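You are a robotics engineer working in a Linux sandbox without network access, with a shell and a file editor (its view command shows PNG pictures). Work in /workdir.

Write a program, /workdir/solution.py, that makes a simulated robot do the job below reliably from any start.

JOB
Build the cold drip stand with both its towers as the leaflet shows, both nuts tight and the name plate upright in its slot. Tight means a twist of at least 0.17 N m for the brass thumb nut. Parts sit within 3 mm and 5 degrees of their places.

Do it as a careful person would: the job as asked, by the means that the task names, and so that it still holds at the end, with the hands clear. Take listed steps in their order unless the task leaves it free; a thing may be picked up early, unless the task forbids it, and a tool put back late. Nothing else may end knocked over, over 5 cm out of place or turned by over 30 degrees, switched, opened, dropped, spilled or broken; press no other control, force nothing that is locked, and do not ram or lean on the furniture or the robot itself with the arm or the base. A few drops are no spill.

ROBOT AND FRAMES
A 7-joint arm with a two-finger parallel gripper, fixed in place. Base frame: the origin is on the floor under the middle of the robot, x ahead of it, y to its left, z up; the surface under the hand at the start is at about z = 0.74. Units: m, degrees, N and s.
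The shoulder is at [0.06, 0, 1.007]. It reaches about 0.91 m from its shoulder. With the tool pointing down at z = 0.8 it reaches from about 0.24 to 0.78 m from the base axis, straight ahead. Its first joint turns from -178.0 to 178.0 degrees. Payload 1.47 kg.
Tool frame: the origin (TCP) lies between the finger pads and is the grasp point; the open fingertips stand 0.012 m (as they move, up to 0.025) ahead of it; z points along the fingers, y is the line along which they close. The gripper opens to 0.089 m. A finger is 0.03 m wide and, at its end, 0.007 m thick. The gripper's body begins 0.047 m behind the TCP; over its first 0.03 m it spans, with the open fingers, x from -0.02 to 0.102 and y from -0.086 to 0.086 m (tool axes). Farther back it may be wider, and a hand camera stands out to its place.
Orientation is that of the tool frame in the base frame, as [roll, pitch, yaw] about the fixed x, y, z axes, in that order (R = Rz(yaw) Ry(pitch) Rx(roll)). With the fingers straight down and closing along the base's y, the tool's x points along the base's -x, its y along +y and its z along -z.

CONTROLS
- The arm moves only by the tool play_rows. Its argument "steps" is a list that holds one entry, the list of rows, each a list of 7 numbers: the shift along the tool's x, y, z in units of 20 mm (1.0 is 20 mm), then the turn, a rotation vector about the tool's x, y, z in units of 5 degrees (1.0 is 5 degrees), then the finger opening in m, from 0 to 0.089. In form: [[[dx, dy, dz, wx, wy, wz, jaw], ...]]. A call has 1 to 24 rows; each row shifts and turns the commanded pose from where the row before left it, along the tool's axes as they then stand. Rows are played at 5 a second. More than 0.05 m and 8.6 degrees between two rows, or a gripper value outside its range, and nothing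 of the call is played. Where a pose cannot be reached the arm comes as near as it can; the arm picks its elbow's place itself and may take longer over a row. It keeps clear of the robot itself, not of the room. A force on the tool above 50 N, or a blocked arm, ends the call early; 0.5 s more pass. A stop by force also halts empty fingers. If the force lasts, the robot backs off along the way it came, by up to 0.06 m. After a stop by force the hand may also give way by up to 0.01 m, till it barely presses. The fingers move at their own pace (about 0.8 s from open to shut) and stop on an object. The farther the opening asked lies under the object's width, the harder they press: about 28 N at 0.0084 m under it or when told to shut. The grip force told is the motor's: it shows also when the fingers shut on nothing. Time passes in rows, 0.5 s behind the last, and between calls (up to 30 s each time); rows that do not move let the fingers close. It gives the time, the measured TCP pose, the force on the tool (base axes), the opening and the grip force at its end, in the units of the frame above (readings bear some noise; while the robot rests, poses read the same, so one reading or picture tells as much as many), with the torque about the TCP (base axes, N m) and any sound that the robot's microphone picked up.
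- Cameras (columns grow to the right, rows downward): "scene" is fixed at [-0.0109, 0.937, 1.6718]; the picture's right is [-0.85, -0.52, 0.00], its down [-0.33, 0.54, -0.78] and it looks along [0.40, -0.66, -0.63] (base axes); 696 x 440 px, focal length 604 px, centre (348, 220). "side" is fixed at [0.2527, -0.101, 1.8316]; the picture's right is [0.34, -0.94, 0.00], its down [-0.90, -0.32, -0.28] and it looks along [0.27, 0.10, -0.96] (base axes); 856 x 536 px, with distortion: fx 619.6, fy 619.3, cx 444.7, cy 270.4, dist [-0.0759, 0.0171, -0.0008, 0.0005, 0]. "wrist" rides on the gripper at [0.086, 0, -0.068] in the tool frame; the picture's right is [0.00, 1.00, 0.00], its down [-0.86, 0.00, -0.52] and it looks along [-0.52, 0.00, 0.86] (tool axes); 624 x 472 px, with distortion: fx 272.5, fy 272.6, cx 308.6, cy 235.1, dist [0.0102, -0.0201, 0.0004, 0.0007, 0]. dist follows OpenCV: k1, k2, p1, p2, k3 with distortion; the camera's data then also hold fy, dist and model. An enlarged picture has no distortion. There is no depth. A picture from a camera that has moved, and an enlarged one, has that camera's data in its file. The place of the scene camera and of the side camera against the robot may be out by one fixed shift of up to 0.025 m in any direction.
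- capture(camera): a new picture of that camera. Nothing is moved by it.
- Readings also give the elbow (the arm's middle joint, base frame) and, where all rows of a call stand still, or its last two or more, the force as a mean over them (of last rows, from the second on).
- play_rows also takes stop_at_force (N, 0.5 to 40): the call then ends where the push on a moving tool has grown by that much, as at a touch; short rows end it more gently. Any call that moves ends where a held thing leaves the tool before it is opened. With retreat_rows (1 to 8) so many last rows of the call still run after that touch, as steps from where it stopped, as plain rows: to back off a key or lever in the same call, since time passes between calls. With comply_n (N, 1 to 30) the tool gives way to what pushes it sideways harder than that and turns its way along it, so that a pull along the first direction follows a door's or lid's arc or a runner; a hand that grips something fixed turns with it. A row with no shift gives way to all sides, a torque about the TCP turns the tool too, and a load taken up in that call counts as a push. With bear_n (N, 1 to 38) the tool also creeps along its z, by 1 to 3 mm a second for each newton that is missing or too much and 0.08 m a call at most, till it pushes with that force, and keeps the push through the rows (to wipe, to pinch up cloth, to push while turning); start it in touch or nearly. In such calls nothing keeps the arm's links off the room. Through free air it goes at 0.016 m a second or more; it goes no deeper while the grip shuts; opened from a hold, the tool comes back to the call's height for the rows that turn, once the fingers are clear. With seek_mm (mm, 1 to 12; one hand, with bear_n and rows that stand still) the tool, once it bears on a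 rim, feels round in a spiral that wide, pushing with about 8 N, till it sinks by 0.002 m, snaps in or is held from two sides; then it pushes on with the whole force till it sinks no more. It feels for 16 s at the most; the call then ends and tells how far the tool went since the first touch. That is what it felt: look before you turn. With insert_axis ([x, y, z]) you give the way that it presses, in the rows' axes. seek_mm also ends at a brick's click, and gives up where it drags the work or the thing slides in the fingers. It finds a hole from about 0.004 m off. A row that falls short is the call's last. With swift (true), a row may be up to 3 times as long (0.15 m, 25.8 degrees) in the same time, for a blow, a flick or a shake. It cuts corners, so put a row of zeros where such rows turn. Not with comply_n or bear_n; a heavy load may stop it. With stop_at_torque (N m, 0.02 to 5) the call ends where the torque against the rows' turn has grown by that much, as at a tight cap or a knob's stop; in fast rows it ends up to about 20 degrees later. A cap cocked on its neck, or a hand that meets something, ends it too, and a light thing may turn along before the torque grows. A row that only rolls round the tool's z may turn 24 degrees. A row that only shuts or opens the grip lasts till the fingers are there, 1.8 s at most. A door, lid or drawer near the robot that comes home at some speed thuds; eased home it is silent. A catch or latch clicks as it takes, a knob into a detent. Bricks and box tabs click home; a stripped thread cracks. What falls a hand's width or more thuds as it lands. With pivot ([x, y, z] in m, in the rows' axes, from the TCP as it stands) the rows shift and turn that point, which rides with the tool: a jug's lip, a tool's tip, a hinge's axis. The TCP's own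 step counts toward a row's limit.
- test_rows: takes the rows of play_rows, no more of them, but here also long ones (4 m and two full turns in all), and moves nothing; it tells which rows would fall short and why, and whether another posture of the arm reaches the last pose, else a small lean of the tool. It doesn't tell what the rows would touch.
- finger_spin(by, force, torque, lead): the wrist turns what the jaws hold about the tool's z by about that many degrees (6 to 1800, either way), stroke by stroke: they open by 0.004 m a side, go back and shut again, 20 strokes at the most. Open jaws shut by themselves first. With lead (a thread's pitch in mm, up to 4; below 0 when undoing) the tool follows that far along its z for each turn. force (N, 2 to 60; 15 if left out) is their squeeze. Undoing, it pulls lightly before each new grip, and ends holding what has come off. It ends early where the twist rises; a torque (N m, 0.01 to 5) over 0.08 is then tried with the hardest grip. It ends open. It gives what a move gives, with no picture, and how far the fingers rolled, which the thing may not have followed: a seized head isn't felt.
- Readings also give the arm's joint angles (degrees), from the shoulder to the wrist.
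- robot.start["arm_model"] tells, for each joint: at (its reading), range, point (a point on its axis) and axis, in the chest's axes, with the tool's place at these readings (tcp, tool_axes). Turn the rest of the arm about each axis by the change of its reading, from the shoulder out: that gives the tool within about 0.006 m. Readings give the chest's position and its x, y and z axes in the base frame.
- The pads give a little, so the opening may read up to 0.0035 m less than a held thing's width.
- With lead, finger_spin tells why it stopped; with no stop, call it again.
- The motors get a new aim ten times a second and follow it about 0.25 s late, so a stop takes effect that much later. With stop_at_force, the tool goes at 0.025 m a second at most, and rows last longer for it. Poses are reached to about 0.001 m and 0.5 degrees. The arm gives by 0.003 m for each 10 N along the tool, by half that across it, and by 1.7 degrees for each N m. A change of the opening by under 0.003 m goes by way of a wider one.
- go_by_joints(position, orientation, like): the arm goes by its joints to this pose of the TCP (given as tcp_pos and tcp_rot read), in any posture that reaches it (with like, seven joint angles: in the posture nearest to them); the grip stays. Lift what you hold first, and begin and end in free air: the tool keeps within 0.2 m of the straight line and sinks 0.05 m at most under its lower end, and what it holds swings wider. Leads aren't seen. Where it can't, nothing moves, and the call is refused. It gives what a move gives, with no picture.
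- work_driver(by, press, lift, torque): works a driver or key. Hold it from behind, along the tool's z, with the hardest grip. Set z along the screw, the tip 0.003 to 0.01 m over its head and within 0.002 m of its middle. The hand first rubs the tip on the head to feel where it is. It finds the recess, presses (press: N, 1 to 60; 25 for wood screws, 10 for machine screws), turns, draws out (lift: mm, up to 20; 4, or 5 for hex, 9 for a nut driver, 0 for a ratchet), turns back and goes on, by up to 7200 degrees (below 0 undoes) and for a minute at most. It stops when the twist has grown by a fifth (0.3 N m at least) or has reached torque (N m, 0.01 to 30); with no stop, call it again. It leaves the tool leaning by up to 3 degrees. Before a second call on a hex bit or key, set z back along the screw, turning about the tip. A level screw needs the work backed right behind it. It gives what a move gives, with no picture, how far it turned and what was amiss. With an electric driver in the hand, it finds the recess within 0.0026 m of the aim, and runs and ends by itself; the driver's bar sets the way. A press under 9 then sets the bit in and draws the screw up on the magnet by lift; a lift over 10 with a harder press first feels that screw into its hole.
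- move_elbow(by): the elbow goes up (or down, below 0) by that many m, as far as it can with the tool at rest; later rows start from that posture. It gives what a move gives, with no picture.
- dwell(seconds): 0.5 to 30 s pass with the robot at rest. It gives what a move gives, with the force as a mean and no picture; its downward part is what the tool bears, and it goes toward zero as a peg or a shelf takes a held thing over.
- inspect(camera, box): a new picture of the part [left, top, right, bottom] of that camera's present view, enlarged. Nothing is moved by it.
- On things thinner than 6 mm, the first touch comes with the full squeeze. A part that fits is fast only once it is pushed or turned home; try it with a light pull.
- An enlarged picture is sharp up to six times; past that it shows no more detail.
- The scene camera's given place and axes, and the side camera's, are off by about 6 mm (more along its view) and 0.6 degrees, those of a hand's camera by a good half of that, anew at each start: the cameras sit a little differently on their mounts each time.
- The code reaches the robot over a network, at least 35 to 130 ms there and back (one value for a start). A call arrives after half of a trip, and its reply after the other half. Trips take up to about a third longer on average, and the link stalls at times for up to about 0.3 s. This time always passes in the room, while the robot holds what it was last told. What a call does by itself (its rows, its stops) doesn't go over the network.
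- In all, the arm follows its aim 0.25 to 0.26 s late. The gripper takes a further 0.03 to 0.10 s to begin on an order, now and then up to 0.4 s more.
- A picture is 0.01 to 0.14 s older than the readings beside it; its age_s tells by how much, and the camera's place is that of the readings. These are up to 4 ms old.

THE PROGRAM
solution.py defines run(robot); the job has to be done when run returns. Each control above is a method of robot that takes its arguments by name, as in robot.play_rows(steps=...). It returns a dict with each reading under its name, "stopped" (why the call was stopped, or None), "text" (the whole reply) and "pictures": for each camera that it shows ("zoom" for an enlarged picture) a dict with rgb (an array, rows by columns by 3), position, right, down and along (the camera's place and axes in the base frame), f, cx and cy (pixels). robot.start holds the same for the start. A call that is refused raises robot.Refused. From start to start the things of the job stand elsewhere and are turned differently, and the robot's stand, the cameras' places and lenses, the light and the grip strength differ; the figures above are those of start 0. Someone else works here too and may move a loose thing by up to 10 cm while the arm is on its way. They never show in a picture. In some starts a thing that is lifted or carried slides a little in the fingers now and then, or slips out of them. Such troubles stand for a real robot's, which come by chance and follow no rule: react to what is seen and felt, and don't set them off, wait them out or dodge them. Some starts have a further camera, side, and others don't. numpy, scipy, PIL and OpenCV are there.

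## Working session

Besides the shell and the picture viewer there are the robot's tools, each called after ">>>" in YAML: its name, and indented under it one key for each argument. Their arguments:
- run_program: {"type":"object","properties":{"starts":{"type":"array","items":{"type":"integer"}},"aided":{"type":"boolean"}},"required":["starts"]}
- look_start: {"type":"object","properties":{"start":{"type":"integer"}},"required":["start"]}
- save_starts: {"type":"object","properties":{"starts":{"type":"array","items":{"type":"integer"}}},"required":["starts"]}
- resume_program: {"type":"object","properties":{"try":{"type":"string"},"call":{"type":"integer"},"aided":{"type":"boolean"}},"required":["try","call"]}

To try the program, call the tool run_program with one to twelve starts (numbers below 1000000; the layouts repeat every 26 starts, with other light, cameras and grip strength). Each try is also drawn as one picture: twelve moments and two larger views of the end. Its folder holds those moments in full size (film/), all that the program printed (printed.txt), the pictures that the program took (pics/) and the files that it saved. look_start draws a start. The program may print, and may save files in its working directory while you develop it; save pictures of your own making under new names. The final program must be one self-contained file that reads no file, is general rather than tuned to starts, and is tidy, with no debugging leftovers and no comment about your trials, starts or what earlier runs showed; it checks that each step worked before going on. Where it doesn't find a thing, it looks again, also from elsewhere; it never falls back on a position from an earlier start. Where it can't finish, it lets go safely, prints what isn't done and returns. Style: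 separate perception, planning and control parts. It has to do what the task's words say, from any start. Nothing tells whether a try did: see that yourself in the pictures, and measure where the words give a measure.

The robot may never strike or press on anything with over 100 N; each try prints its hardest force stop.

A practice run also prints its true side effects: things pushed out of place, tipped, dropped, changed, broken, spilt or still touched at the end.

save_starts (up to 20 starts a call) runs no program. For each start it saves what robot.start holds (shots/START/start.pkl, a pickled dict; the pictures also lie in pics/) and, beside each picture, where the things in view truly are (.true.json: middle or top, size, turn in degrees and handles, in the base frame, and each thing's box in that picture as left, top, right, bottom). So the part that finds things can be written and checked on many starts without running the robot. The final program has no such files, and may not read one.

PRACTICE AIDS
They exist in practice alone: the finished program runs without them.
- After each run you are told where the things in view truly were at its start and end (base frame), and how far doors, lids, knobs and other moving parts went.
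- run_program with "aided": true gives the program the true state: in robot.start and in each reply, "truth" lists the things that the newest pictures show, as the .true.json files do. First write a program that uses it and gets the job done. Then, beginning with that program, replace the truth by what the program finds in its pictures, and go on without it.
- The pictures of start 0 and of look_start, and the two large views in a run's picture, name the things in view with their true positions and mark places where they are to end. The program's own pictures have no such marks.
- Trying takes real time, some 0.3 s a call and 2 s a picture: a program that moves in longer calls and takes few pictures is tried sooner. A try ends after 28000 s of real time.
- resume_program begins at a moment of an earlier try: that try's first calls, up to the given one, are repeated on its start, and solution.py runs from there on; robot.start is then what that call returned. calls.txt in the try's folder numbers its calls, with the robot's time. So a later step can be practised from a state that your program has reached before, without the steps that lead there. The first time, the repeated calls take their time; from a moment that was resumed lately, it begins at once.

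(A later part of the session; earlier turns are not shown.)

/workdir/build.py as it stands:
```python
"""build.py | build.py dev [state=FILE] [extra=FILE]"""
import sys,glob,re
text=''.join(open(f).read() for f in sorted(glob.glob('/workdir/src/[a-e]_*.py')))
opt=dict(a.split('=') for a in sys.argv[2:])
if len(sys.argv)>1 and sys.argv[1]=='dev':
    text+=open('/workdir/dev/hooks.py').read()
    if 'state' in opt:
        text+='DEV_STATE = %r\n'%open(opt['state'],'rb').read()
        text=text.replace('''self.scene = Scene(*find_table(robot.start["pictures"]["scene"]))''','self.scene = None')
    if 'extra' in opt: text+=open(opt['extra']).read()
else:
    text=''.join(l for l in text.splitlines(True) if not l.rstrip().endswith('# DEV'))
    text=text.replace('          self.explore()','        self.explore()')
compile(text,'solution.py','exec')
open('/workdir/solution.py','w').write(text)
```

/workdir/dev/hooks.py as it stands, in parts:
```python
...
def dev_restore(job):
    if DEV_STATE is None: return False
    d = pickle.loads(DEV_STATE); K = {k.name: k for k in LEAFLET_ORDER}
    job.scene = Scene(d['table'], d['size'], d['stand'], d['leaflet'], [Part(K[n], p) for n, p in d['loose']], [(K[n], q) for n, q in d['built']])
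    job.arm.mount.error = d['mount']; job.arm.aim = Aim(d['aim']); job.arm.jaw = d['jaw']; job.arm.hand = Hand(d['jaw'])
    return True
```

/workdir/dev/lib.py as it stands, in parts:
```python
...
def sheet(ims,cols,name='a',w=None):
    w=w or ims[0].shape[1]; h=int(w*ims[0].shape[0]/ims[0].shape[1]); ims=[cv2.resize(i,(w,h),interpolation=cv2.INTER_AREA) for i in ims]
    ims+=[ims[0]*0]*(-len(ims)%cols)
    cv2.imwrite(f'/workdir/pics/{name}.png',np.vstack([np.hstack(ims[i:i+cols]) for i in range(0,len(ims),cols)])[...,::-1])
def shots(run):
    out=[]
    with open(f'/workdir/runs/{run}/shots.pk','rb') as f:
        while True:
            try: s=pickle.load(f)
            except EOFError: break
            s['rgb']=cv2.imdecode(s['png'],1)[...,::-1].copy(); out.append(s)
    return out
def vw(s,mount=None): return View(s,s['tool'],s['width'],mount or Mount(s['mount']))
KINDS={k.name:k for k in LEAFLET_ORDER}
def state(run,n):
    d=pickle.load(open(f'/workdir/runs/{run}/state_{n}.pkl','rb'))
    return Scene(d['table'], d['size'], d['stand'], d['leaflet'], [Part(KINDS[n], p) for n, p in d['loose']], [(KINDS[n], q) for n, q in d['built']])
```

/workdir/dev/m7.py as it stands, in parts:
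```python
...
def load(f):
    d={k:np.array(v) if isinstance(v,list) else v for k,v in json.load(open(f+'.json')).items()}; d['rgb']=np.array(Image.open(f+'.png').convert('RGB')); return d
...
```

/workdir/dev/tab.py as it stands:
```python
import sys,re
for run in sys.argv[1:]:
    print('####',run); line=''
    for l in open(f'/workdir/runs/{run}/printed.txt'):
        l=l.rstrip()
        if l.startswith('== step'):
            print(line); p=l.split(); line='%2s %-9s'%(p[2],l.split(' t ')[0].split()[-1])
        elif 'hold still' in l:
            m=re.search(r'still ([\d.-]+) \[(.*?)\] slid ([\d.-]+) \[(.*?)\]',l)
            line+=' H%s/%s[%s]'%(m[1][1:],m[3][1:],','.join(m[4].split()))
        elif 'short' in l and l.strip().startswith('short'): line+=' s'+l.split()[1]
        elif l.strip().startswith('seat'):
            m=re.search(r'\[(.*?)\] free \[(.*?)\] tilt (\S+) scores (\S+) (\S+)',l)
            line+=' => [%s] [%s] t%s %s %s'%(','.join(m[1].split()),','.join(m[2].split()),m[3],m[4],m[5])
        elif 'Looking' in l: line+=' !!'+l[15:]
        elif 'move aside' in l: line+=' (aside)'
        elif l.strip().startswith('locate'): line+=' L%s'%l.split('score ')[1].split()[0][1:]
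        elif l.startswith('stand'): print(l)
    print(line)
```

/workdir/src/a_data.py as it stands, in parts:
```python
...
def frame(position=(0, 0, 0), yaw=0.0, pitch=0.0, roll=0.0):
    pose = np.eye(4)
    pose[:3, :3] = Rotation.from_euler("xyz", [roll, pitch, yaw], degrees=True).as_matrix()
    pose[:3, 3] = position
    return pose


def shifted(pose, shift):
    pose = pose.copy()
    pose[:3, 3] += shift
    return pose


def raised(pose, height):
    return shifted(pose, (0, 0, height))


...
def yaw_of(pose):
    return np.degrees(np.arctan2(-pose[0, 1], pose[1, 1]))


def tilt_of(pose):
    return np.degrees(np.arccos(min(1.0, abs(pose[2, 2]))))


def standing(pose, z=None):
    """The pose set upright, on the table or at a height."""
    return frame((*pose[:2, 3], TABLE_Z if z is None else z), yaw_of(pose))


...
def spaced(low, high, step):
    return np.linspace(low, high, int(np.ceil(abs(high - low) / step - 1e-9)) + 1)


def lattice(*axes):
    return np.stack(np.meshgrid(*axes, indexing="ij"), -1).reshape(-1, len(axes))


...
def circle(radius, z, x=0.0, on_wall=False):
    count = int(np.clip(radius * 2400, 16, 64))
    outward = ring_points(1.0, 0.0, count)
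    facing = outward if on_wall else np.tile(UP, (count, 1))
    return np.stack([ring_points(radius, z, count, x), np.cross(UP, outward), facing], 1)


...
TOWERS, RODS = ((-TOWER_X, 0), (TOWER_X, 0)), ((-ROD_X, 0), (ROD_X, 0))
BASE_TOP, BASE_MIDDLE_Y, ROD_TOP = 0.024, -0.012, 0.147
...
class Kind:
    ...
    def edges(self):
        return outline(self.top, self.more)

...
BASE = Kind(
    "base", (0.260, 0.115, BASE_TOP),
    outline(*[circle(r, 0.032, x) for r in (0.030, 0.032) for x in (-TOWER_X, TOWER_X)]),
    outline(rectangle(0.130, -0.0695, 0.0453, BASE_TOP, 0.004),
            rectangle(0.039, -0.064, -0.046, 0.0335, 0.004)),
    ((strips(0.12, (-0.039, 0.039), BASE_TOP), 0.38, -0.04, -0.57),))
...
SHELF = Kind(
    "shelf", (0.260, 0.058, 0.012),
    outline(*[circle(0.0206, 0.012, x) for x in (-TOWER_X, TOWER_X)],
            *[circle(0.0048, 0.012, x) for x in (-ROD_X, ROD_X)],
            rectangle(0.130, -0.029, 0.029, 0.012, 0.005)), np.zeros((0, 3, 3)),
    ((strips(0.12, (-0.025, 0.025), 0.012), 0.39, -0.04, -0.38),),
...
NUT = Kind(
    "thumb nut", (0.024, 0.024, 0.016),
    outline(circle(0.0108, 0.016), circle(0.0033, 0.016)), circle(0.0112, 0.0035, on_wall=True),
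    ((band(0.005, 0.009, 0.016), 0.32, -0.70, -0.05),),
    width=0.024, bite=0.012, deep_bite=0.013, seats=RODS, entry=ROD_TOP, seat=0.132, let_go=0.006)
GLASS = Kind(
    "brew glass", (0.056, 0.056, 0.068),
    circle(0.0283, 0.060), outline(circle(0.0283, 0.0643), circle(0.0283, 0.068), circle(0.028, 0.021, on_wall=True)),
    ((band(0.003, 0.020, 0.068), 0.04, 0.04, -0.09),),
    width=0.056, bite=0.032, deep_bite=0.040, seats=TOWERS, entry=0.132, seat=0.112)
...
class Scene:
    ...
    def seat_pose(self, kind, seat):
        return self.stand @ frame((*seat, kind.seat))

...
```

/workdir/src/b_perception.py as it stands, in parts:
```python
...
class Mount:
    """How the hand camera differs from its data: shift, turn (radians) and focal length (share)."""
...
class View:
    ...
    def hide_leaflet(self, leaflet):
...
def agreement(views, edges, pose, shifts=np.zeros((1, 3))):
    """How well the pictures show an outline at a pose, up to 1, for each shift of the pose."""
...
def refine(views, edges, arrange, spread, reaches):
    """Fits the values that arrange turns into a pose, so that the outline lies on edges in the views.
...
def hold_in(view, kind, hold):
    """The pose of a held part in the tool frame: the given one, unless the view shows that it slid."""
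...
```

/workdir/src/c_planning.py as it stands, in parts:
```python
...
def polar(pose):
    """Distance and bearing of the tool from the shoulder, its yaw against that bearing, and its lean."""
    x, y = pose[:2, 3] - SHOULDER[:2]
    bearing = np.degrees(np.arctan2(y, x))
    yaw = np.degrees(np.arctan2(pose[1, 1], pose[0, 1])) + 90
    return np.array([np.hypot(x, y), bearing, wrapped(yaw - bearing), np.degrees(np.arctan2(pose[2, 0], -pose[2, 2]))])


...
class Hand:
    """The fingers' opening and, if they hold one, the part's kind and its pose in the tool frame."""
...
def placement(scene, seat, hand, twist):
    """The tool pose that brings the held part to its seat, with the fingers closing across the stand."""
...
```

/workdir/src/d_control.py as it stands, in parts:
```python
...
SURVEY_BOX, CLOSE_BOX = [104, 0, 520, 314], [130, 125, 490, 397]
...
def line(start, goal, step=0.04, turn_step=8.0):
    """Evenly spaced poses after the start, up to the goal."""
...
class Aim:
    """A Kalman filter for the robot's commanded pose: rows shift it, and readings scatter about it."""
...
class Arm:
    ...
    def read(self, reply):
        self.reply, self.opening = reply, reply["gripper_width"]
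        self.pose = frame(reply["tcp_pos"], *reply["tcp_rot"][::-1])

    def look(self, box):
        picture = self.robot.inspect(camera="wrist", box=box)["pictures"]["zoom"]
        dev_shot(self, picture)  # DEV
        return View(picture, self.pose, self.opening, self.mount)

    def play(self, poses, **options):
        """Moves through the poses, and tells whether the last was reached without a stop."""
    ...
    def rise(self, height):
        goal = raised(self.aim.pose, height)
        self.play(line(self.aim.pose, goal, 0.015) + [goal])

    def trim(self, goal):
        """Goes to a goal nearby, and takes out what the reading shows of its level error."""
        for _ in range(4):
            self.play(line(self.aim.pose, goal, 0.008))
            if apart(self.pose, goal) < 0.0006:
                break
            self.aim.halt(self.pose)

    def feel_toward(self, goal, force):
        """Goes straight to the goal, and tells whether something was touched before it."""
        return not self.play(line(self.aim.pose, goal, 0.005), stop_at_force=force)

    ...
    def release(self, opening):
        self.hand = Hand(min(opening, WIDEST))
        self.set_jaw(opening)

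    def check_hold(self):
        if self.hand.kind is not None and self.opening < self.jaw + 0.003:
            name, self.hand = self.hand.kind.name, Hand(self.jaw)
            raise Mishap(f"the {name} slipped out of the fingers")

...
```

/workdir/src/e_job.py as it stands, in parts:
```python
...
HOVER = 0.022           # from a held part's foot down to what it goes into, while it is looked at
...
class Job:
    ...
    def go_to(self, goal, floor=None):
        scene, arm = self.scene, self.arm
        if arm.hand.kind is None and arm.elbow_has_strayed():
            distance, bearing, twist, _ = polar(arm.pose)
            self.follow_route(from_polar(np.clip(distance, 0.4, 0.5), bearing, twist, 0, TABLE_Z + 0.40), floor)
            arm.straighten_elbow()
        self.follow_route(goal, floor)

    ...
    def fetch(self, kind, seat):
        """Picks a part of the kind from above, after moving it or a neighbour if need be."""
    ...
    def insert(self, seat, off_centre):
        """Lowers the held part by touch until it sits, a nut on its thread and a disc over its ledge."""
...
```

```bash
cd /workdir
cat > dev/callno.py <<'EOF'
import sys,pickle
run=sys.argv[1]
for n in sys.argv[2:]:
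    t=pickle.load(open(f'/workdir/runs/{run}/state_{n}.pkl','rb'))['t']
    print(n,t,[l.strip() for l in open(f'/workdir/runs/{run}/calls.txt') if l[0].isdigit() and abs(float(l.split()[1])-t)<.35])
EOF
python3 dev/callno.py 015_start7 0 5 6 8 12; head -3 runs/015_start7/calls.txt
cat > dev/x5.py <<'EOF'

def _trial(job, kind, seat_xy, trials):
    arm = job.arm; seat = job.scene.seat_pose(kind, seat_xy)
    job.fetch(kind, seat)
    tool = placement(job.scene, raised(seat, kind.let_go), arm.hand, polar(arm.pose)[2])
    rest = standing(tool @ arm.hand.hold, seat[2, 3] + kind.let_go)
    entry = kind.entry - kind.seat - kind.let_go
    job.go_to(raised(tool, entry + HOVER))
    def measure():
        v = arm.look(CLOSE_BOX); st = job.scene.stand
        arm.hand.hold = hold_in(v, kind, arm.hand.hold)
        p = refine([v], SHELF.edges, lambda u: st @ frame((u[0], u[1], .12), u[2]), (.003, .003, 2), (.003, .002, .001, .0007))
        d = np.linalg.inv(st) @ p
        steps = spaced(-.006, .006, .0003); sh = lattice(steps, steps, [0]); a = agreement([v], circle(.0029, ROD_TOP), standing(seat), sh)
        print('X   shelf', (d[:2, 3] * 1000).round(1), '%.2f' % yaw_of(d), 'rod', (sh[a.argmax()] * 1000)[:2].round(1), '%.2f' % a.max())
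        return sh[a.argmax()] if kind is NUT else np.zeros(3)
    def show(tag, t0):
        r = arm.reply
        print('X  ', tag, ((arm.pose @ arm.hand.hold - rest)[:3, 3] * 1000).round(1), 'tilt %.1f' % tilt_of(arm.pose), 'F', r['ft_force'], 'dt %.1f' % (r['t'] - t0), r['stopped'], r.get('sound'), {k: v for k, v in r.items() if k not in arm.keys0})
    arm.keys0 = set(arm.reply)
    c = measure()
    for method, off in trials:
        tool = rest @ np.linalg.inv(arm.hand.hold)
        print('X', kind.name, method, off)
        arm.trim(shifted(tool, c + np.array([off[0], off[1], 0]) / 1000 + (0, 0, entry + 0.003)))
        t0 = arm.reply['t']; show('start', t0)
        if method == 'plain':
            arm.feel_toward(raised(arm.aim.pose, -entry - .007), 5); show('end', t0)
        elif method == 'seek':
            arm.play([arm.aim.pose] * 3, bear_n=8, seek_mm=4); show('end', t0)
        elif method == 'comply':
            arm.play([arm.aim.pose] * 15, bear_n=6, comply_n=1.5); show('end', t0)
        elif method == 'slide':
            arm.play(line(arm.aim.pose, raised(arm.aim.pose, -entry - .007), .001), comply_n=1.5, stop_at_force=8); show('end', t0)
        arm.aim = Aim(arm.pose)
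        arm.rise(entry + HOVER - (arm.pose @ arm.hand.hold - rest)[2, 3])
        arm.check_hold()
        arm.play(line(arm.aim.pose, raised(tool, entry + HOVER)) * 1 + [raised(tool, entry + HOVER)])
        c = measure()
    return seat

def _build(job):
    dev_restore(job)
    T = [(m, o) for o in ((0, 0), (1, 0), (0, 2)) for m in ('seek', 'comply', 'slide', 'plain')] + [('seek', (-3, 0))]
    seat = _trial(job, NUT, RODS[0], T)
    job.insert(seat, np.zeros(3)); job.arm.release(.036); job.arm.rise(.05); job.scene.built.append((NUT, RODS[0]))
    _trial(job, GLASS, TOWERS[1], T)
    job.arm.hand = Hand(.056)
Job.build = _build
Job.withdraw = lambda job: None
EOF
python3 build.py dev state=runs/015_start7/state_6.pkl extra=dev/x5.py
```

```text
0 59.7 ['25 59.7 s play_rows', '26 59.7 s inspect']
5 236.2 ['107 236.2 s play_rows', '108 236.3 s inspect']
6 257.2 ['121 257.2 s play_rows', '122 257.2 s inspect']
8 312.6 ['164 312.6 s play_rows', '165 312.7 s inspect']
12 435.1 ['235 435.1 s play_rows', '236 435.1 s inspect']
1 1.0 s play_rows
2 4.4 s play_rows
3 4.4 s inspect
```

>>> resume_program:
  try: "015_start7"
  call: 122

```text
start 7: the program ran to its end; ended at 426 s after 132 calls; force stops 0; side effects: drip nut0 is still touched; picture: runs/016_start7/film.png
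truly, at the start (base frame, m): amber carafe middle [0.452, 0.549, 0.777], turned 65.0 degrees; wooden column middle [0.184, 0.438, 0.788], turned 127.0 degrees; clear brew glass middle [0.054, 0.505, 0.774], turned 147.0 degrees; steel filter basket middle [0.191, 0.794, 0.762], turned 88.0 degrees; white spreader disc middle [0.258, 0.576, 0.748], turned -69.0 degrees; black drip valve middle [0.241, 0.38, 0.754], turned 36.0 degrees; blue water tank middle [0.157, 0.601, 0.769], turned -96.0 degrees; wooden tank lid middle [0.086, 0.72, 0.752], turned -135.0 degrees; amber carafe middle [0.633, 0.393, 0.777], turned -68.0 degrees; wooden column middle [0.766, 0.18, 0.788], turned 66.0 degrees; clear brew glass middle [0.681, 0.196, 0.774], turned 66.0 degrees; steel filter basket middle [0.552, 0.218, 0.762], turned 121.0 degrees; white spreader disc middle [0.578, 0.318, 0.748], turned 127.0 degrees; black drip valve middle [0.387, 0.128, 0.754], turned 76.0 degrees; blue water tank middle [0.791, 0.36, 0.769], turned -31.0 degrees; wooden tank lid middle [0.543, 0.012, 0.752], turned 79.0 degrees
truly, at the end (base frame, m): amber carafe middle [0.347, 0.439, 0.801], turned -109.0 degrees; wooden column middle [0.298, 0.482, 0.812], turned 102.0 degrees; clear brew glass middle [0.054, 0.505, 0.774], turned 147.0 degrees; steel filter basket middle [0.191, 0.794, 0.762], turned 88.0 degrees; white spreader disc middle [0.258, 0.576, 0.748], turned -69.0 degrees; black drip valve middle [0.241, 0.38, 0.754], turned 36.0 degrees; blue water tank middle [0.157, 0.601, 0.769], turned -96.0 degrees; wooden tank lid middle [0.086, 0.72, 0.752], turned -135.0 degrees; amber carafe middle [0.411, 0.383, 0.801], turned 133.0 degrees; wooden column middle [0.46, 0.34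, 0.812], turned 11.0 degrees; clear brew glass middle [0.681, 0.196, 0.774], turned 66.0 degrees; steel filter basket middle [0.552, 0.218, 0.762], turned 121.0 degrees; white spreader disc middle [0.578, 0.318, 0.748], turned 127.0 degrees; black drip valve middle [0.387, 0.128, 0.754], turned 76.0 degrees; blue water tank middle [0.791, 0.36, 0.769], turned -31.0 degrees; wooden tank lid middle [0.543, 0.012, 0.752], turned 79.0 degrees

   feel_toward t419 n2 [309.9 490.3 911.2] err [0.9 0.7 7.3] F [-0.4, 0.3, 0.1] w 23.5/28 J3 -7 J7 106 stopped in row 2: the force on the tool changed by as much as was aske 
    short 3.5 True [-0.8 -1.1]
   trim        t419 n1 [310.  487.9 913.8] err [-0.7 -0.9 -0.4] F [0.7, -0.5, 0.6] w 23.5/28 J3 -7 J7 106  
   trim        t420 n1 [311.1 489.2 914.7] err [0.4 0.4 0.5] F [0.1, -0.2, -0.2] w 23.5/28 J3 -7 J7 106  
   feel_toward t421 n3 [311.1 489.1 911.1] err [0.2 0.  7.6] F [0.5, 0.0, -0.2] w 23.5/28 J3 -7 J7 106 stopped in row 3: the force on the tool changed by as much as was aske 
    short 3.4 True [ 0.4 -2.3]
   trim        t422 n1 [312.  489.1 914.2] err [-0.5 -0.5  0.1] F [0.2, -0.5, -0.7] w 23.5/28 J3 -7 J7 106  
   trim        t423 n1 [311.8 490.4 914. ] err [-0.7  0.8 -0.1] F [0.7, -0.5, -0.9] w 23.5/28 J3 -7 J7 106  
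   trim        t424 n1 [312.3 489.1 913.7] err [-0.2 -0.5 -0.4] F [0.2, -0.3, -0.6] w 23.5/28 J3 -7 J7 106  
   feel_toward t425 n2 [313.4 489.3 911.2] err [1.  0.  7.3] F [0.0, 0.1, 0.3] w 23.5/28 J3 -7 J7 106 stopped in row 2: the force on the tool changed by as much as was aske 
    short 3.5 True [ 2.8 -2.1]
   rise        t426 n3 [313.1 489.  938.8] err [-0.3 -0.3  0.1] F [0.0, 0.4, 0.0] w 23.5/28 J3 -7 J7 106  
Stopped: the thumb nut doesn't go into its place.
Not done: thumb nut, thumb nut, brew glass, brew glass, filter basket, filter basket, spreader disc, spreader disc, drip valve, drip valve, water tank, water tank, tank lid, tank lid
```

```bash
cd /workdir && grep -E "^X|hold|short" runs/016_start7/printed.txt | cut -c1-260
```

```text
    hold still 0.93 [-0.6  0.   0. ] slid 0.93 [-2.5  1.5 -2.5]
X   shelf [-0.2 -0.4] -0.17 rod [0.  0.3] 0.70
X thumb nut seek (0, 0)
X   start [ 0.1  0.7 10.9] tilt 0.2 F [0.4, 0.6, -1.2] dt 0.0 None None {}
X   end [-0.8  0.1 -0.3] tilt 0.3 F [-0.9, 0.0, 0.5] dt 2.6 stopped in row 3: it sank and bears again, or is held from two sides; the commanded pose is now the measured one None {'mean force': [-1.47, -1.65, 3.65], 'the tool went since the first touch': [-0.00
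    hold still 0.91 [0. 0. 0.] slid 0.91 [-0.5  0.5  0. ]
X   shelf [-0.4 -1.8] 0.56 rod [-2.1 -1.5] 0.64
X thumb nut comply (0, 0)
X   start [-2.  -1.6 12.5] tilt 0.2 F [0.6, 0.0, -1.0] dt 0.0 None None {}
X   end [-3.2 -1.9 -0.2] tilt 0.3 F [-1.4, -0.2, 6.5] dt 3.5 None None {'mean force': [-1.02, -0.68, 3.11]}
    hold still 0.87 [0.4 0.  0. ] slid 0.92 [-2.5  2.5 -5. ]
X   shelf [ 0.4 -2.8] -0.50 rod [-4.5 -3. ] 0.65
X thumb nut slide (0, 0)
X   start [-4.9 -3.3 11. ] tilt 0.3 F [0.5, 0.7, -0.7] dt 0.0 None None {}
X   end [-4.9 -3.7  0.3] tilt 0.3 F [0.0, 0.0, -0.5] dt 4.0 stopped in row 17: the force on the tool changed by as much as was asked; the commanded pose now lies on the row's line, as far along as the tool got None {'stopped in row 17': "the force on the tool 
    hold still 0.90 [0. 0. 0.] slid 0.92 [-1.5  1.5  0. ]
X   shelf [-0.6  2.8] 1.48 rod [-6.  -5.4] 0.33
X thumb nut plain (0, 0)
X   start [-5.9 -5.8 11.8] tilt 0.3 F [0.4, -0.4, 0.1] dt 0.0 None None {}
X   end [-6.7 -5.4  7.4] tilt 0.3 F [-0.5, -1.1, -0.3] dt 1.3 stopped in row 3: the force on the tool changed by as much as was asked; the commanded pose now lies on the row's line, as far along as the tool got None {'stopped in row 3': "the force on the tool 
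    hold still 0.90 [0.2 0.  0. ] slid 0.91 [-2.  2.  0.]
X   shelf [-0.4  2.3] 1.35 rod [-0.6 -3.9] 0.26
X thumb nut seek (1, 0)
X   start [ 0.4 -4.4 11.3] tilt 0.2 F [0.6, -0.1, -0.8] dt 0.0 None None {}
X   end [ 7.7 -5.3  3.2] tilt 0.3 F [-0.5, -1.2, 1.2] dt 5.9 stopped in row 3: it sank and bears again, or is held from two sides; the commanded pose is now the measured one None {'mean force': [0.11, -1.23, 6.21], 'the tool went since the first touch': [0.006
    hold still 0.88 [0. 0. 0.] slid 0.91 [-3.   2.5 -2.5]
X   shelf [-0.5  2.9] 1.50 rod [-6.  -5.4] 0.36
X thumb nut comply (1, 0)
X   start [-4.9 -5.  12.8] tilt 0.3 F [0.1, -0.3, 0.3] dt 0.0 None None {}
X   end [-4.6 -4.5  8.3] tilt 0.4 F [-0.3, -0.7, 6.1] dt 3.5 None None {'mean force': [-0.65, -1.17, 4.61]}
    hold still 0.90 [-0.2  0.   0. ] slid 0.90 [-1.  1.  0.]
X   shelf [-0.3  2.2] 1.20 rod [-6.  -5.4] 0.32
X thumb nut slide (1, 0)
X   start [-4.7 -5.7 11.5] tilt 0.3 F [-0.1, 0.4, -0.6] dt 0.0 None None {}
X   end [-4.8 -5.8  8.5] tilt 0.3 F [-0.4, 0.5, 0.3] dt 2.4 stopped in row 10: the force on the tool changed by as much as was asked; the commanded pose now lies on the row's line, as far along as the tool got None {'stopped in row 10': "the force on the tool 
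    hold still 0.86 [0.2 0.  0. ] slid 0.89 [-2.5  2.5  0. ]
X   shelf [-0.9  2.6] 1.32 rod [-6.  -5.4] 0.29
X thumb nut plain (1, 0)
X   start [-4.8 -5.5 11.9] tilt 0.2 F [0.4, 0.6, -0.3] dt 0.0 None None {}
X   end [-5.3 -4.9  7.9] tilt 0.3 F [-1.0, -1.2, 0.5] dt 1.1 stopped in row 3: the force on the tool changed by as much as was asked; the commanded pose now lies on the row's line, as far along as the tool got None {'stopped in row 3': "the force on the tool c
    hold still 0.89 [-0.2  0.   0. ] slid 0.90 [-3.   2.5 -2.5]
X   shelf [-1.   3.3] 1.77 rod [-6.  -5.4] 0.31
X thumb nut seek (0, 2)
X   start [-5.6 -3.4 11.3] tilt 0.1 F [0.7, -0.6, -0.8] dt 0.0 None None {}
X   end [-7.6 -5.4  0.5] tilt 0.3 F [1.0, 0.1, 0.8] dt 5.4 stopped in row 3: it sank and bears again, or is held from two sides; the commanded pose is now the measured one None {'mean force': [0.12, -1.54, 5.84], 'the tool went since the first touch': [-0.0025
    hold still 0.89 [0.6 0.  0. ] slid 0.91 [-2.5  3.  -2.5]
X   shelf [0.3 0. ] -0.21 rod [-2.7 -5.4] 0.26
X thumb nut comply (0, 2)
X   start [-2.5 -3.5 12.2] tilt 0.3 F [0.5, 0.5, 0.3] dt 0.0 None None {}
X   end [-2.5 -2.9  8.7] tilt 0.1 F [-0.4, -0.7, 5.9] dt 3.6 None None {'mean force': [-0.11, -0.57, 5.03]}
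    hold still 0.88 [0. 0. 0.] slid 0.90 [-2.   1.5 -2.5]
X   shelf [0.1 0.4] 0.08 rod [-5.4  4.8] 0.27
X thumb nut slide (0, 2)
X   start [-5.6  7.2 12.3] tilt 0.1 F [-0.7, 0.7, -0.4] dt 0.0 None None {}
X   end [-5.8  6.9  3.4] tilt 0.2 F [0.6, -0.3, 0.0] dt 3.5 stopped in row 15: the force on the tool changed by as much as was asked; the commanded pose now lies on the row's line, as far along as the tool got None {'stopped in row 15': "the force on the tool 
    hold still 0.90 [0. 0. 0.] slid 0.91 [-1.  1.  0.]
X   shelf [-0.6  0.4] 0.45 rod [-2.7 -5.1] 0.29
X thumb nut plain (0, 2)
X   start [-2.3 -3.2 11.4] tilt 0.2 F [-0.8, 0.0, 0.4] dt 0.0 None None {}
X   end [-2.2 -3.8  8.6] tilt 0.2 F [-0.2, -0.4, 0.0] dt 1.0 stopped in row 3: the force on the tool changed by as much as was asked; the commanded pose now lies on the row's line, as far along as the tool got None {'stopped in row 3': "the force on the tool c
    hold still 0.89 [0. 0. 0.] slid 0.91 [-1.5  1.5  0. ]
X   shelf [-0.2 -1.4] -1.56 rod [-3.  -5.4] 0.28
X thumb nut seek (-3, 0)
X   start [-6.  -5.9 11.6] tilt 0.1 F [-0.6, 0.5, 0.2] dt 0.0 None None {}
X   end [-10.1  -7.7   0.2] tilt 0.2 F [0.9, -0.1, 0.7] dt 8.3 stopped in row 3: it sank and bears again, or is held from two sides; the commanded pose is now the measured one None {'mean force': [0.5, -0.51, 6.52], 'the tool went since the first touch': [-0.0
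    hold still 0.87 [0. 0. 0.] slid 0.89 [-1.5  1.5  0. ]
X   shelf [-0.9 -2.7] -2.35 rod [-5.4  6. ] 0.25
    hold still 0.86 [0. 0. 0.] slid 0.90 [-2.5  2.5 -2.5]
    short 3.4 True [ 0.4 -0. ]
    short 3.4 True [0.5 0. ]
    short 3.5 True [0.5 0.5]
    short 3.5 True [ 1.9 -0.4]
    short 3.3 True [-0.7  0.9]
    short 3.4 True [-1.7  0.5]
    short 3.6 True [-0.4 -0.6]
    short 3.4 True [3.  0.6]
    short 3.4 True [1.7 1.8]
    short 3.5 True [0.5 2.5]
    short 3.6 True [-1.4  2.5]
    short 3.4 True [-1.8 -0. ]
    short 3.5 True [-0.8 -1.1]
    short 3.4 True [ 0.4 -2.3]
    short 3.5 True [ 2.8 -2.1]
```

```bash
cd /workdir
cat > /tmp/a.py <<'EOF'
exec(open('/workdir/dev/lib.py').read())
ims=[]
for run in ('015_start1','015_start7'):
    S=shots(run)
    for i,s in enumerate(S):
        if s['kind']=='spreader disc': ims+=[S[i-1]['rgb'],s['rgb'],S[i+1]['rgb']]; print(run,i)
sheet(ims,3,'a',560)
EOF
python3 /tmp/a.py; awk '/== step 12 /,/== step 13 /' runs/015_start1/printed.txt | cut -c1-130 | tail -14
```

```text
015_start1 66
015_start1 69
015_start7 50
015_start7 53
   travel      t594 n21 [517.6 112.7 982. ] err [ 0.3 -1.   0.8] F [-0.8, 0.0, -0.3] w 12.5/28 J3 -1 J7 -76  
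   shot 66
    hold still 0.51 [-1.2  0.   0. ] slid 0.68 [ -1.5  -0.5 -10. ]
   trim        t596 n3 [517.1 114.5 962.7] err [-0.2 -0.8  0.5] F [0.3, 0.1, -0.3] w 12.5/28 J3 -1 J7 -76  
   trim        t596 n1 [517.9 116.2 961.5] err [ 0.6  0.9 -0.7] F [-0.5, -0.2, 0.3] w 12.5/28 J3 -1 J7 -76  
   trim        t597 n1 [517.3 114.6 962.4] err [-0.  -0.7  0.2] F [-0.2, 0.2, -0.7] w 12.5/28 J3 -1 J7 -76  
   trim        t598 n1 [516.8 115.8 962.4] err [-0.5  0.5  0.2] F [0.2, 0.4, -0.4] w 12.5/28 J3 -1 J7 -76  
   feel_toward t599 n2 [516.6 115.7 953.1] err [-0.2 -0.1 -0.6] F [0.0, -0.1, 0.3] w 12.5/28 J3 -0 J7 -76  
    short -0.6 False [-0.5  0.8]
   set_jaw     t600 n1 [516.7 115.8 953.2] err [ 0.   0.1 -0.1] F [-0.7, -0.4, 0.1] w 25.6/0 J3 -0 J7 -76  
   rise        t601 n2 [516.5 115.8 965.2] err [-0.2  0.   0.2] F [-0.8, -0.4, 0.9] w 25.6/0 J3 -0 J7 -76  
   shot 67
    seat spreader disc [0.6 2.7] free [0.5 2.6 0.1] tilt 0.7 scores 0.38 0.37
== step 13 spreader disc t 601.2 cpu 129
```

View /workdir/pics/a.png

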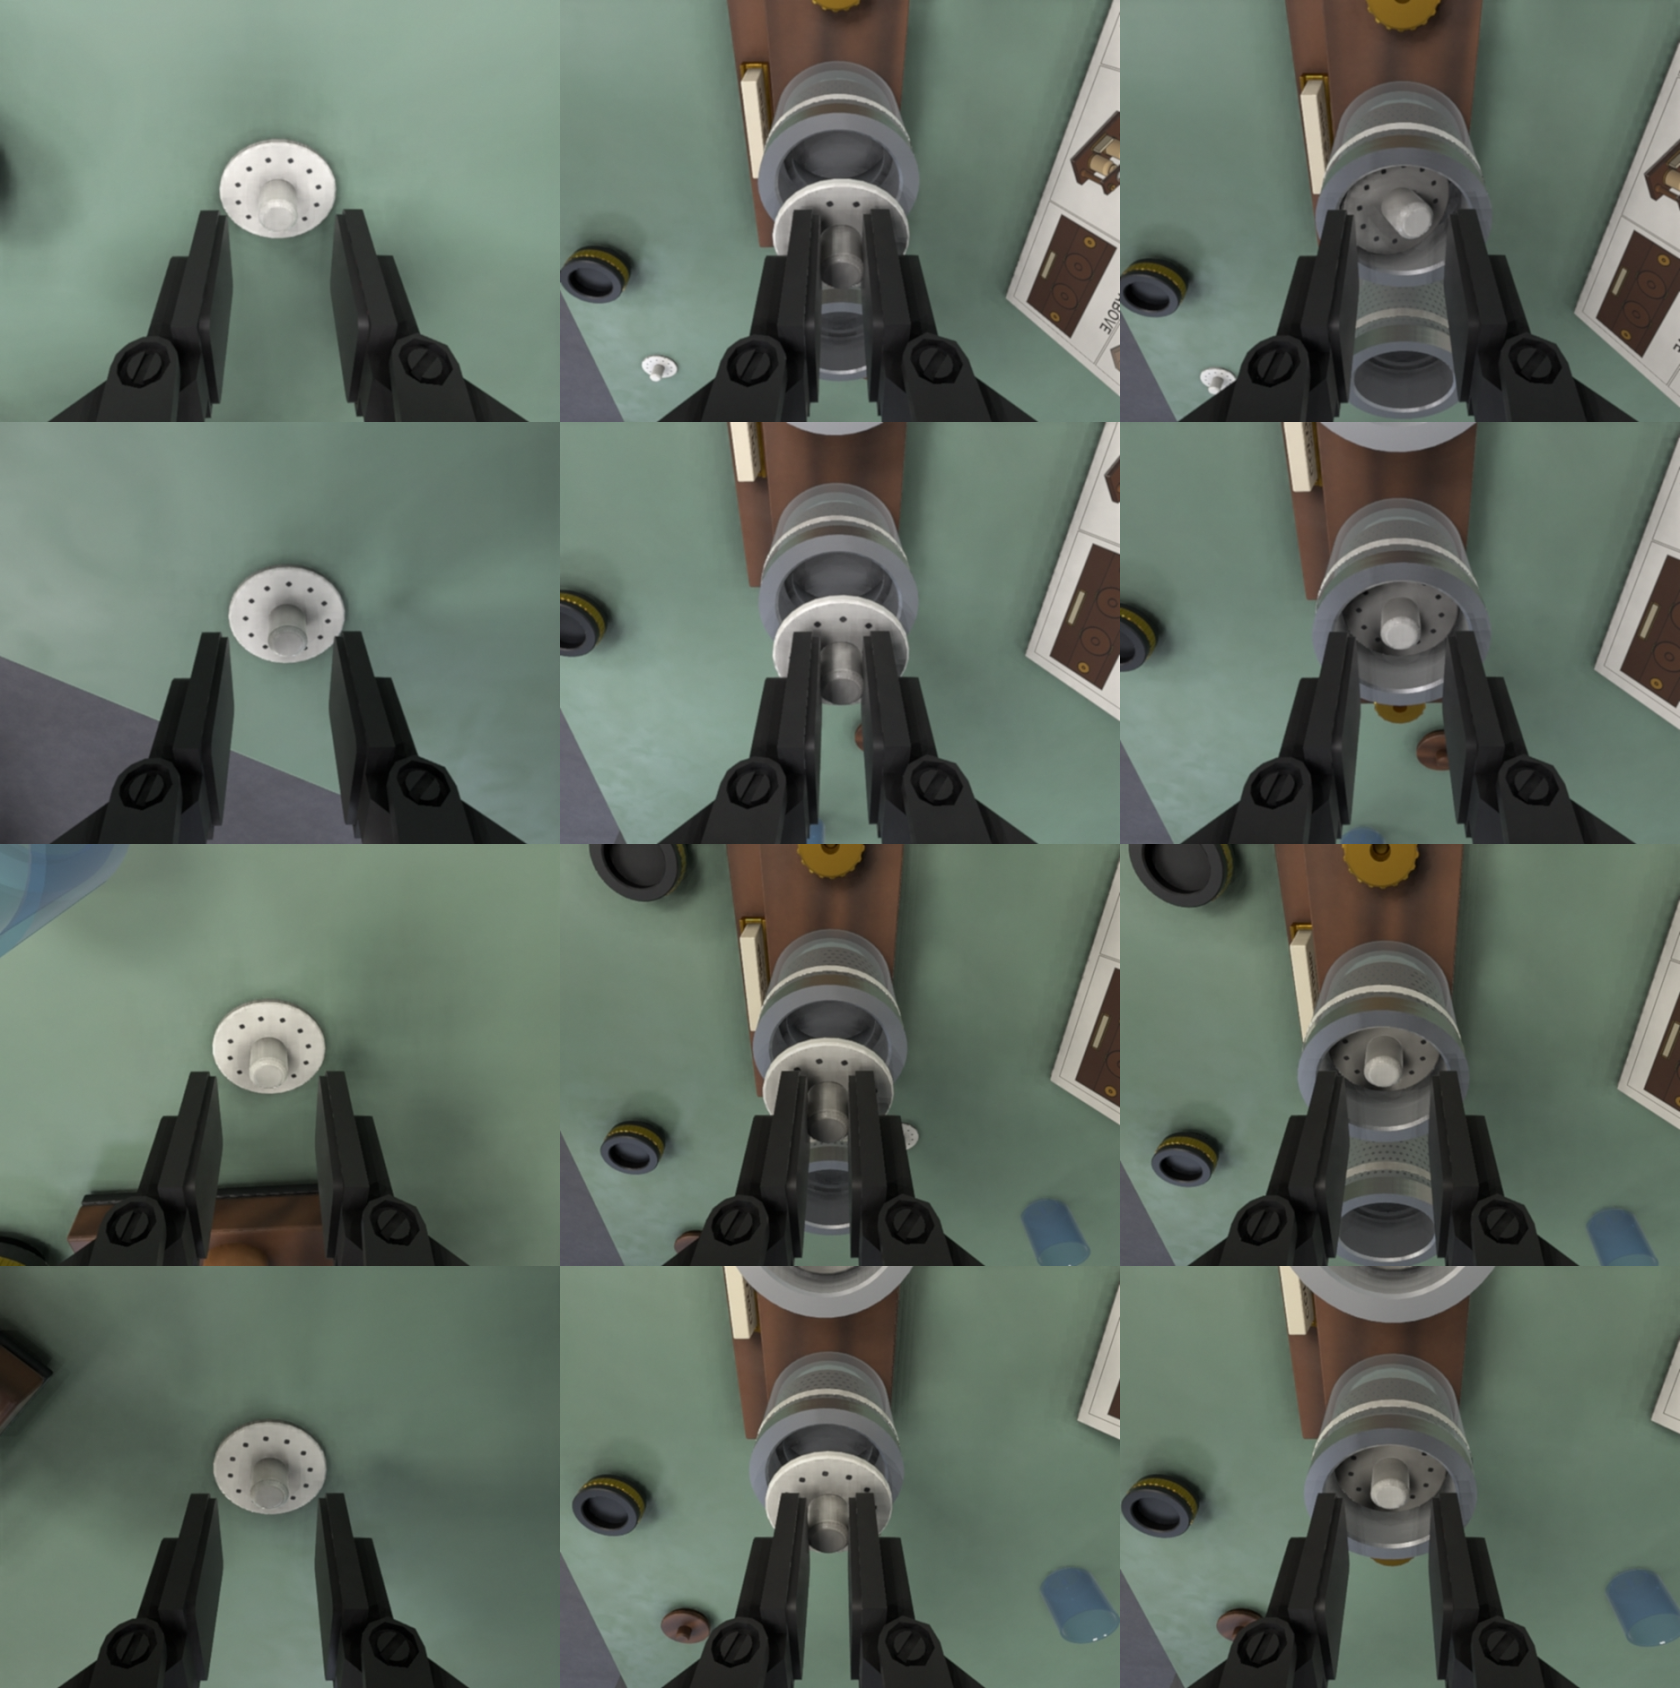

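```bash
cd /workdir
cat > /tmp/a.py <<'EOF'
exec(open('/workdir/dev/lib.py').read())
from collections import defaultdict
res=defaultdict(dict)
for run in ['015_start%d'%i for i in (1,3,4,5,6,7)]:
    for s in shots(run):
        if s['tag']!='insert': continue
        k=KINDS[s['kind']]; v=vw(s); hold=s['hold']
        off=lattice(spaced(-.003,.003,.0002),spaced(-.0006,.0006,.0002),spaced(-.003,.002,.0002))
        a=agreement([v],k.edges,v.tool@hold,off@v.tool[:3,:3].T)
        res[k.name].setdefault(run,[]).append(np.r_[off[a.argmax()]*1000,a.max()])
for k,d in res.items():
    print('%-14s'%k,' | '.join(' '.join('%4.1f,%4.1f'%(x[0],x[2]) for x in (v+v)[:2]) for v in d.values()),' med',np.median(np.concatenate(list(d.values())),0))
EOF
python3 /tmp/a.py; python3 -c "
import json;d=json.load(open('/workdir/shots/0/pics/000_side.true.json'));print([ (t['name'],t['centre'],t['size']) for t in d['things'][:8]])"
```

```text
name plate      0.4,-0.2  0.4,-0.2 |  1.2, 2.0  1.2, 2.0 |  0.6,-0.4  0.6,-0.4 |  0.6,-1.0  0.6,-1.0 |  1.0,-1.2  1.0,-1.2 | -0.2, 0.0 -0.2, 0.0  med [ 0.6  -0.2  -0.3   0.95]
carafe          0.2,-0.6  0.2,-0.6 |  0.6,-1.2  0.4,-1.0 |  0.0,-1.0  0.8,-1.0 |  0.4,-0.8  0.4,-0.8 |  0.2,-1.2  0.4,-1.0 |  0.2,-1.0  0.8,-0.2  med [ 0.4  -0.2  -1.    0.66]
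column         -1.6,-3.0 -0.2, 0.2 |  0.0,-0.4  0.6,-1.2 |  0.0,-0.8 -0.2,-0.6 | -0.2,-0.8  0.6,-2.4 |  0.8,-0.8 -1.8, 1.4 |  0.0,-0.4  0.2,-0.8  med [ 0.   -0.2  -0.8   0.67]
shelf           0.8,-0.4  0.8,-0.4 |  2.6, 2.0  2.6, 2.0 |  0.6,-0.6  0.6,-0.6 |  0.2,-0.6  0.2,-0.6 |  0.6,-1.0  0.6,-1.0 |  0.4,-0.8  0.4,-0.8  med [ 0.6 -0.4 -0.6  0.9]
thumb nut       0.0,-0.2 -2.0, 2.0 | -0.8, 0.6  0.0,-0.4 |  0.8,-1.0  0.8,-0.8 | -1.2, 1.0  0.2,-0.2 | -1.0, 1.0  0.2,-0.4 |  0.4,-0.6  1.2,-1.6  med [ 0.2  -0.2  -0.4   0.93]
brew glass      0.0,-0.2 -0.8,-0.2 |  0.6,-0.6 -0.4,-0.4 |  0.4,-0.8 -0.4,-0.4 |  0.2,-0.6  0.0,-0.6 |  0.4,-0.6  0.2,-0.8 |  0.0,-0.8  0.4,-1.2  med [ 0.2  -0.2  -0.6   0.72]
filter basket   1.0,-1.8  0.8,-1.4 |  1.2, 1.0  0.8,-1.6 |  0.8,-1.6  1.0,-1.6 |  0.8,-1.4  0.6,-0.6 |  1.0,-1.6  0.6,-1.6 |  1.2,-1.4  1.2,-1.8  med [ 0.9  -0.2  -1.6   0.79]
spreader disc  -2.6, 1.6  1.8,-1.6 | -2.6, 1.6 -1.0,-0.6 | -2.6, 1.2 -3.0, 2.0 | -2.2, 2.0 -2.6, 1.8 | -1.4, 0.8 -1.4, 0.8 | -1.2, 0.2  3.0, 2.0  med [-1.8  -0.4   1.4   0.73]
drip valve      0.0, 0.0  0.0,-0.2 |  0.8,-0.8  0.6,-0.8 |  0.0,-0.6  0.0,-0.6 |  0.2,-0.4  0.4,-1.0 |  1.2,-1.0  0.4,-0.8 |  0.6,-1.0  1.0,-0.8  med [ 0.4  -0.2  -0.8   0.88]
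water tank      0.0,-0.4 -0.2,-0.4 |  0.2,-1.0  0.0,-0.8 |  0.2,-1.0  0.2,-1.0 |  0.0,-0.8  0.0,-0.8 |  0.4,-0.8  0.6,-1.0 |  0.6,-1.2  0.6, 1.8  med [ 0.2 -0.3 -0.8  0.7]
tank lid       -1.2, 0.2 -1.6,-0.2 |  0.6, 2.0 -0.4,-0.2 | -0.6, 0.6 -0.8,-0.4 |  0.0,-0.2 -0.8, 0.0 | -1.0, 0.6 -0.4,-0.4 | -0.4,-0.4 -1.0, 0.2  med [-0.7  -0.2  -0.1   0.85]
[('amber carafe', [0.526, 0.249, 0.777], [0.056, 0.056, 0.075]), ('wooden column', [0.36, 0.401, 0.788], [0.028, 0.028, 0.096]), ('clear brew glass', [0.472, 0.342, 0.774], [0.056, 0.056, 0.068]), ('steel filter basket', [0.646, 0.209, 0.762], [0.056, 0.056, 0.044]), ('white spreader disc', [0.67, 0.357, 0.748], [0.041, 0.041, 0.017]), ('black drip valve', [0.49, 0.459, 0.754], [0.056, 0.056, 0.029]), ('blue water tank', [0.286, 0.305, 0.769], [0.056, 0.056, 0.058]), ('wooden tank lid', [0.677, 0.452, 0.752], [0.056, 0.056, 0.024])]
```

```bash
cd /workdir && cat > dev/p8.py <<'EOF'
exec(open('/workdir/dev/lib.py').read())
from multiprocessing import Pool
RUNS=['015_start%d'%i for i in (1,3,4,5,6,7)]
def job(a):
    run,dz=a
    S=shots(run); sc=state(run,0); m=Mount()
    V=[vw(s,m) for s in S[:11]]
    for v in V[:8]: v.hide_leaflet(sc.leaflet)
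    e=BASE.edges.copy(); e[:,0,2]-=dz
    st=sc.stand
    def arrange(values):
        m.error=values[3:]; return st@frame((*values[:2],0),values[2])
    spread=(0.01,0.01,3,0.003,0.003,0.01,0.006,0.006,0.006,0.002)
    st2=refine(V,e,arrange,spread,(0.008,0.006,0.004,0.003,0.002,0.0015,0.001,0.001,.0007))
    out=[]
    for s in S:
        if s['tag']!='insert' or s['kind'] not in('carafe','brew glass','drip valve','water tank','shelf'): continue
        k=KINDS[s['kind']]; v=vw(s,m); hold=s['hold']
        off=lattice(spaced(-.002,.002,.0002),spaced(-.0006,.0006,.0002),spaced(-.002,.002,.0002))
        a=agreement([v],k.edges,v.tool@hold,off@v.tool[:3,:3].T); out.append(off[a.argmax()]*1000)
    return run,dz,m.error*1000,(st2-st)[:2,3]*1000,np.median(out,0),agreement(V[8:],e,st2)
with Pool(6) as p:
    for r in p.map(job,[(r,dz) for dz in (0,.0008) for r in RUNS]): print(*r)
EOF
nproc; OMP_NUM_THREADS=1 python3 dev/p8.py
```

```text
2
015_start1 0 [-1.87  3.26  0.96 -2.46  5.53  7.02 -2.49] [-0.01 -0.  ] [-0.1 -0.4 -0.3] [0.94]
015_start3 0 [ 1.1   2.    1.44  3.84 -0.08 -0.72 -0.6 ] [-0.  0.] [ 0.6 -0.2 -0.8] [0.94]
015_start4 0 [ 1.42  0.74 -2.09  1.21  0.16  0.16 -1.5 ] [-0.   -0.01] [ 0.2 -0.2 -0.6] [0.94]
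015_start5 0 [ 0.9   3.88  4.43  0.8  -0.59 -1.1  -0.55] [ 0. -0.] [ 0.2 -0.4 -0.7] [0.95]
015_start6 0 [-0.9   1.61  4.05  5.65  0.99  1.8   0.28] [0. 0.] [ 0.4  0.2 -1. ] [0.95]
015_start7 0 [ 2.81 -2.09 -4.68 -0.61  0.29  2.99 -0.12] [ 0.   -0.01] [ 0.4 -0.2 -0.8] [0.94]
015_start1 0.0008 [-1.87  2.7   1.48 -3.08  5.49  7.14 -2.02] [-0.01  0.01] [ 0.  -0.4  0.3] [0.94]
015_start3 0.0008 [ 1.07  1.39  1.97  3.04  0.05 -0.7  -0.12] [0. 0.] [ 0.6 -0.2 -0.2] [0.94]
015_start4 0.0008 [ 1.42  0.1  -1.58  0.27  0.17  0.18 -1.03] [0.01 0.  ] [ 0.4 -0.2  0. ] [0.94]
015_start5 0.0008 [ 0.89  3.27  4.95 -0.06 -0.55 -1.06 -0.06] [ 0.01 -0.  ] [ 0.4 -0.4  0. ] [0.95]
015_start6 0.0008 [-0.9   0.97  4.65  4.71  1.01  1.79  0.53] [0.01 0.01] [ 0.6  0.2 -0.2] [0.95]
015_start7 0.0008 [ 2.83 -2.68 -4.19 -1.37  0.22  2.98  0.45] [0. 0.] [ 0.6 -0.2 -0.2] [0.94]
```

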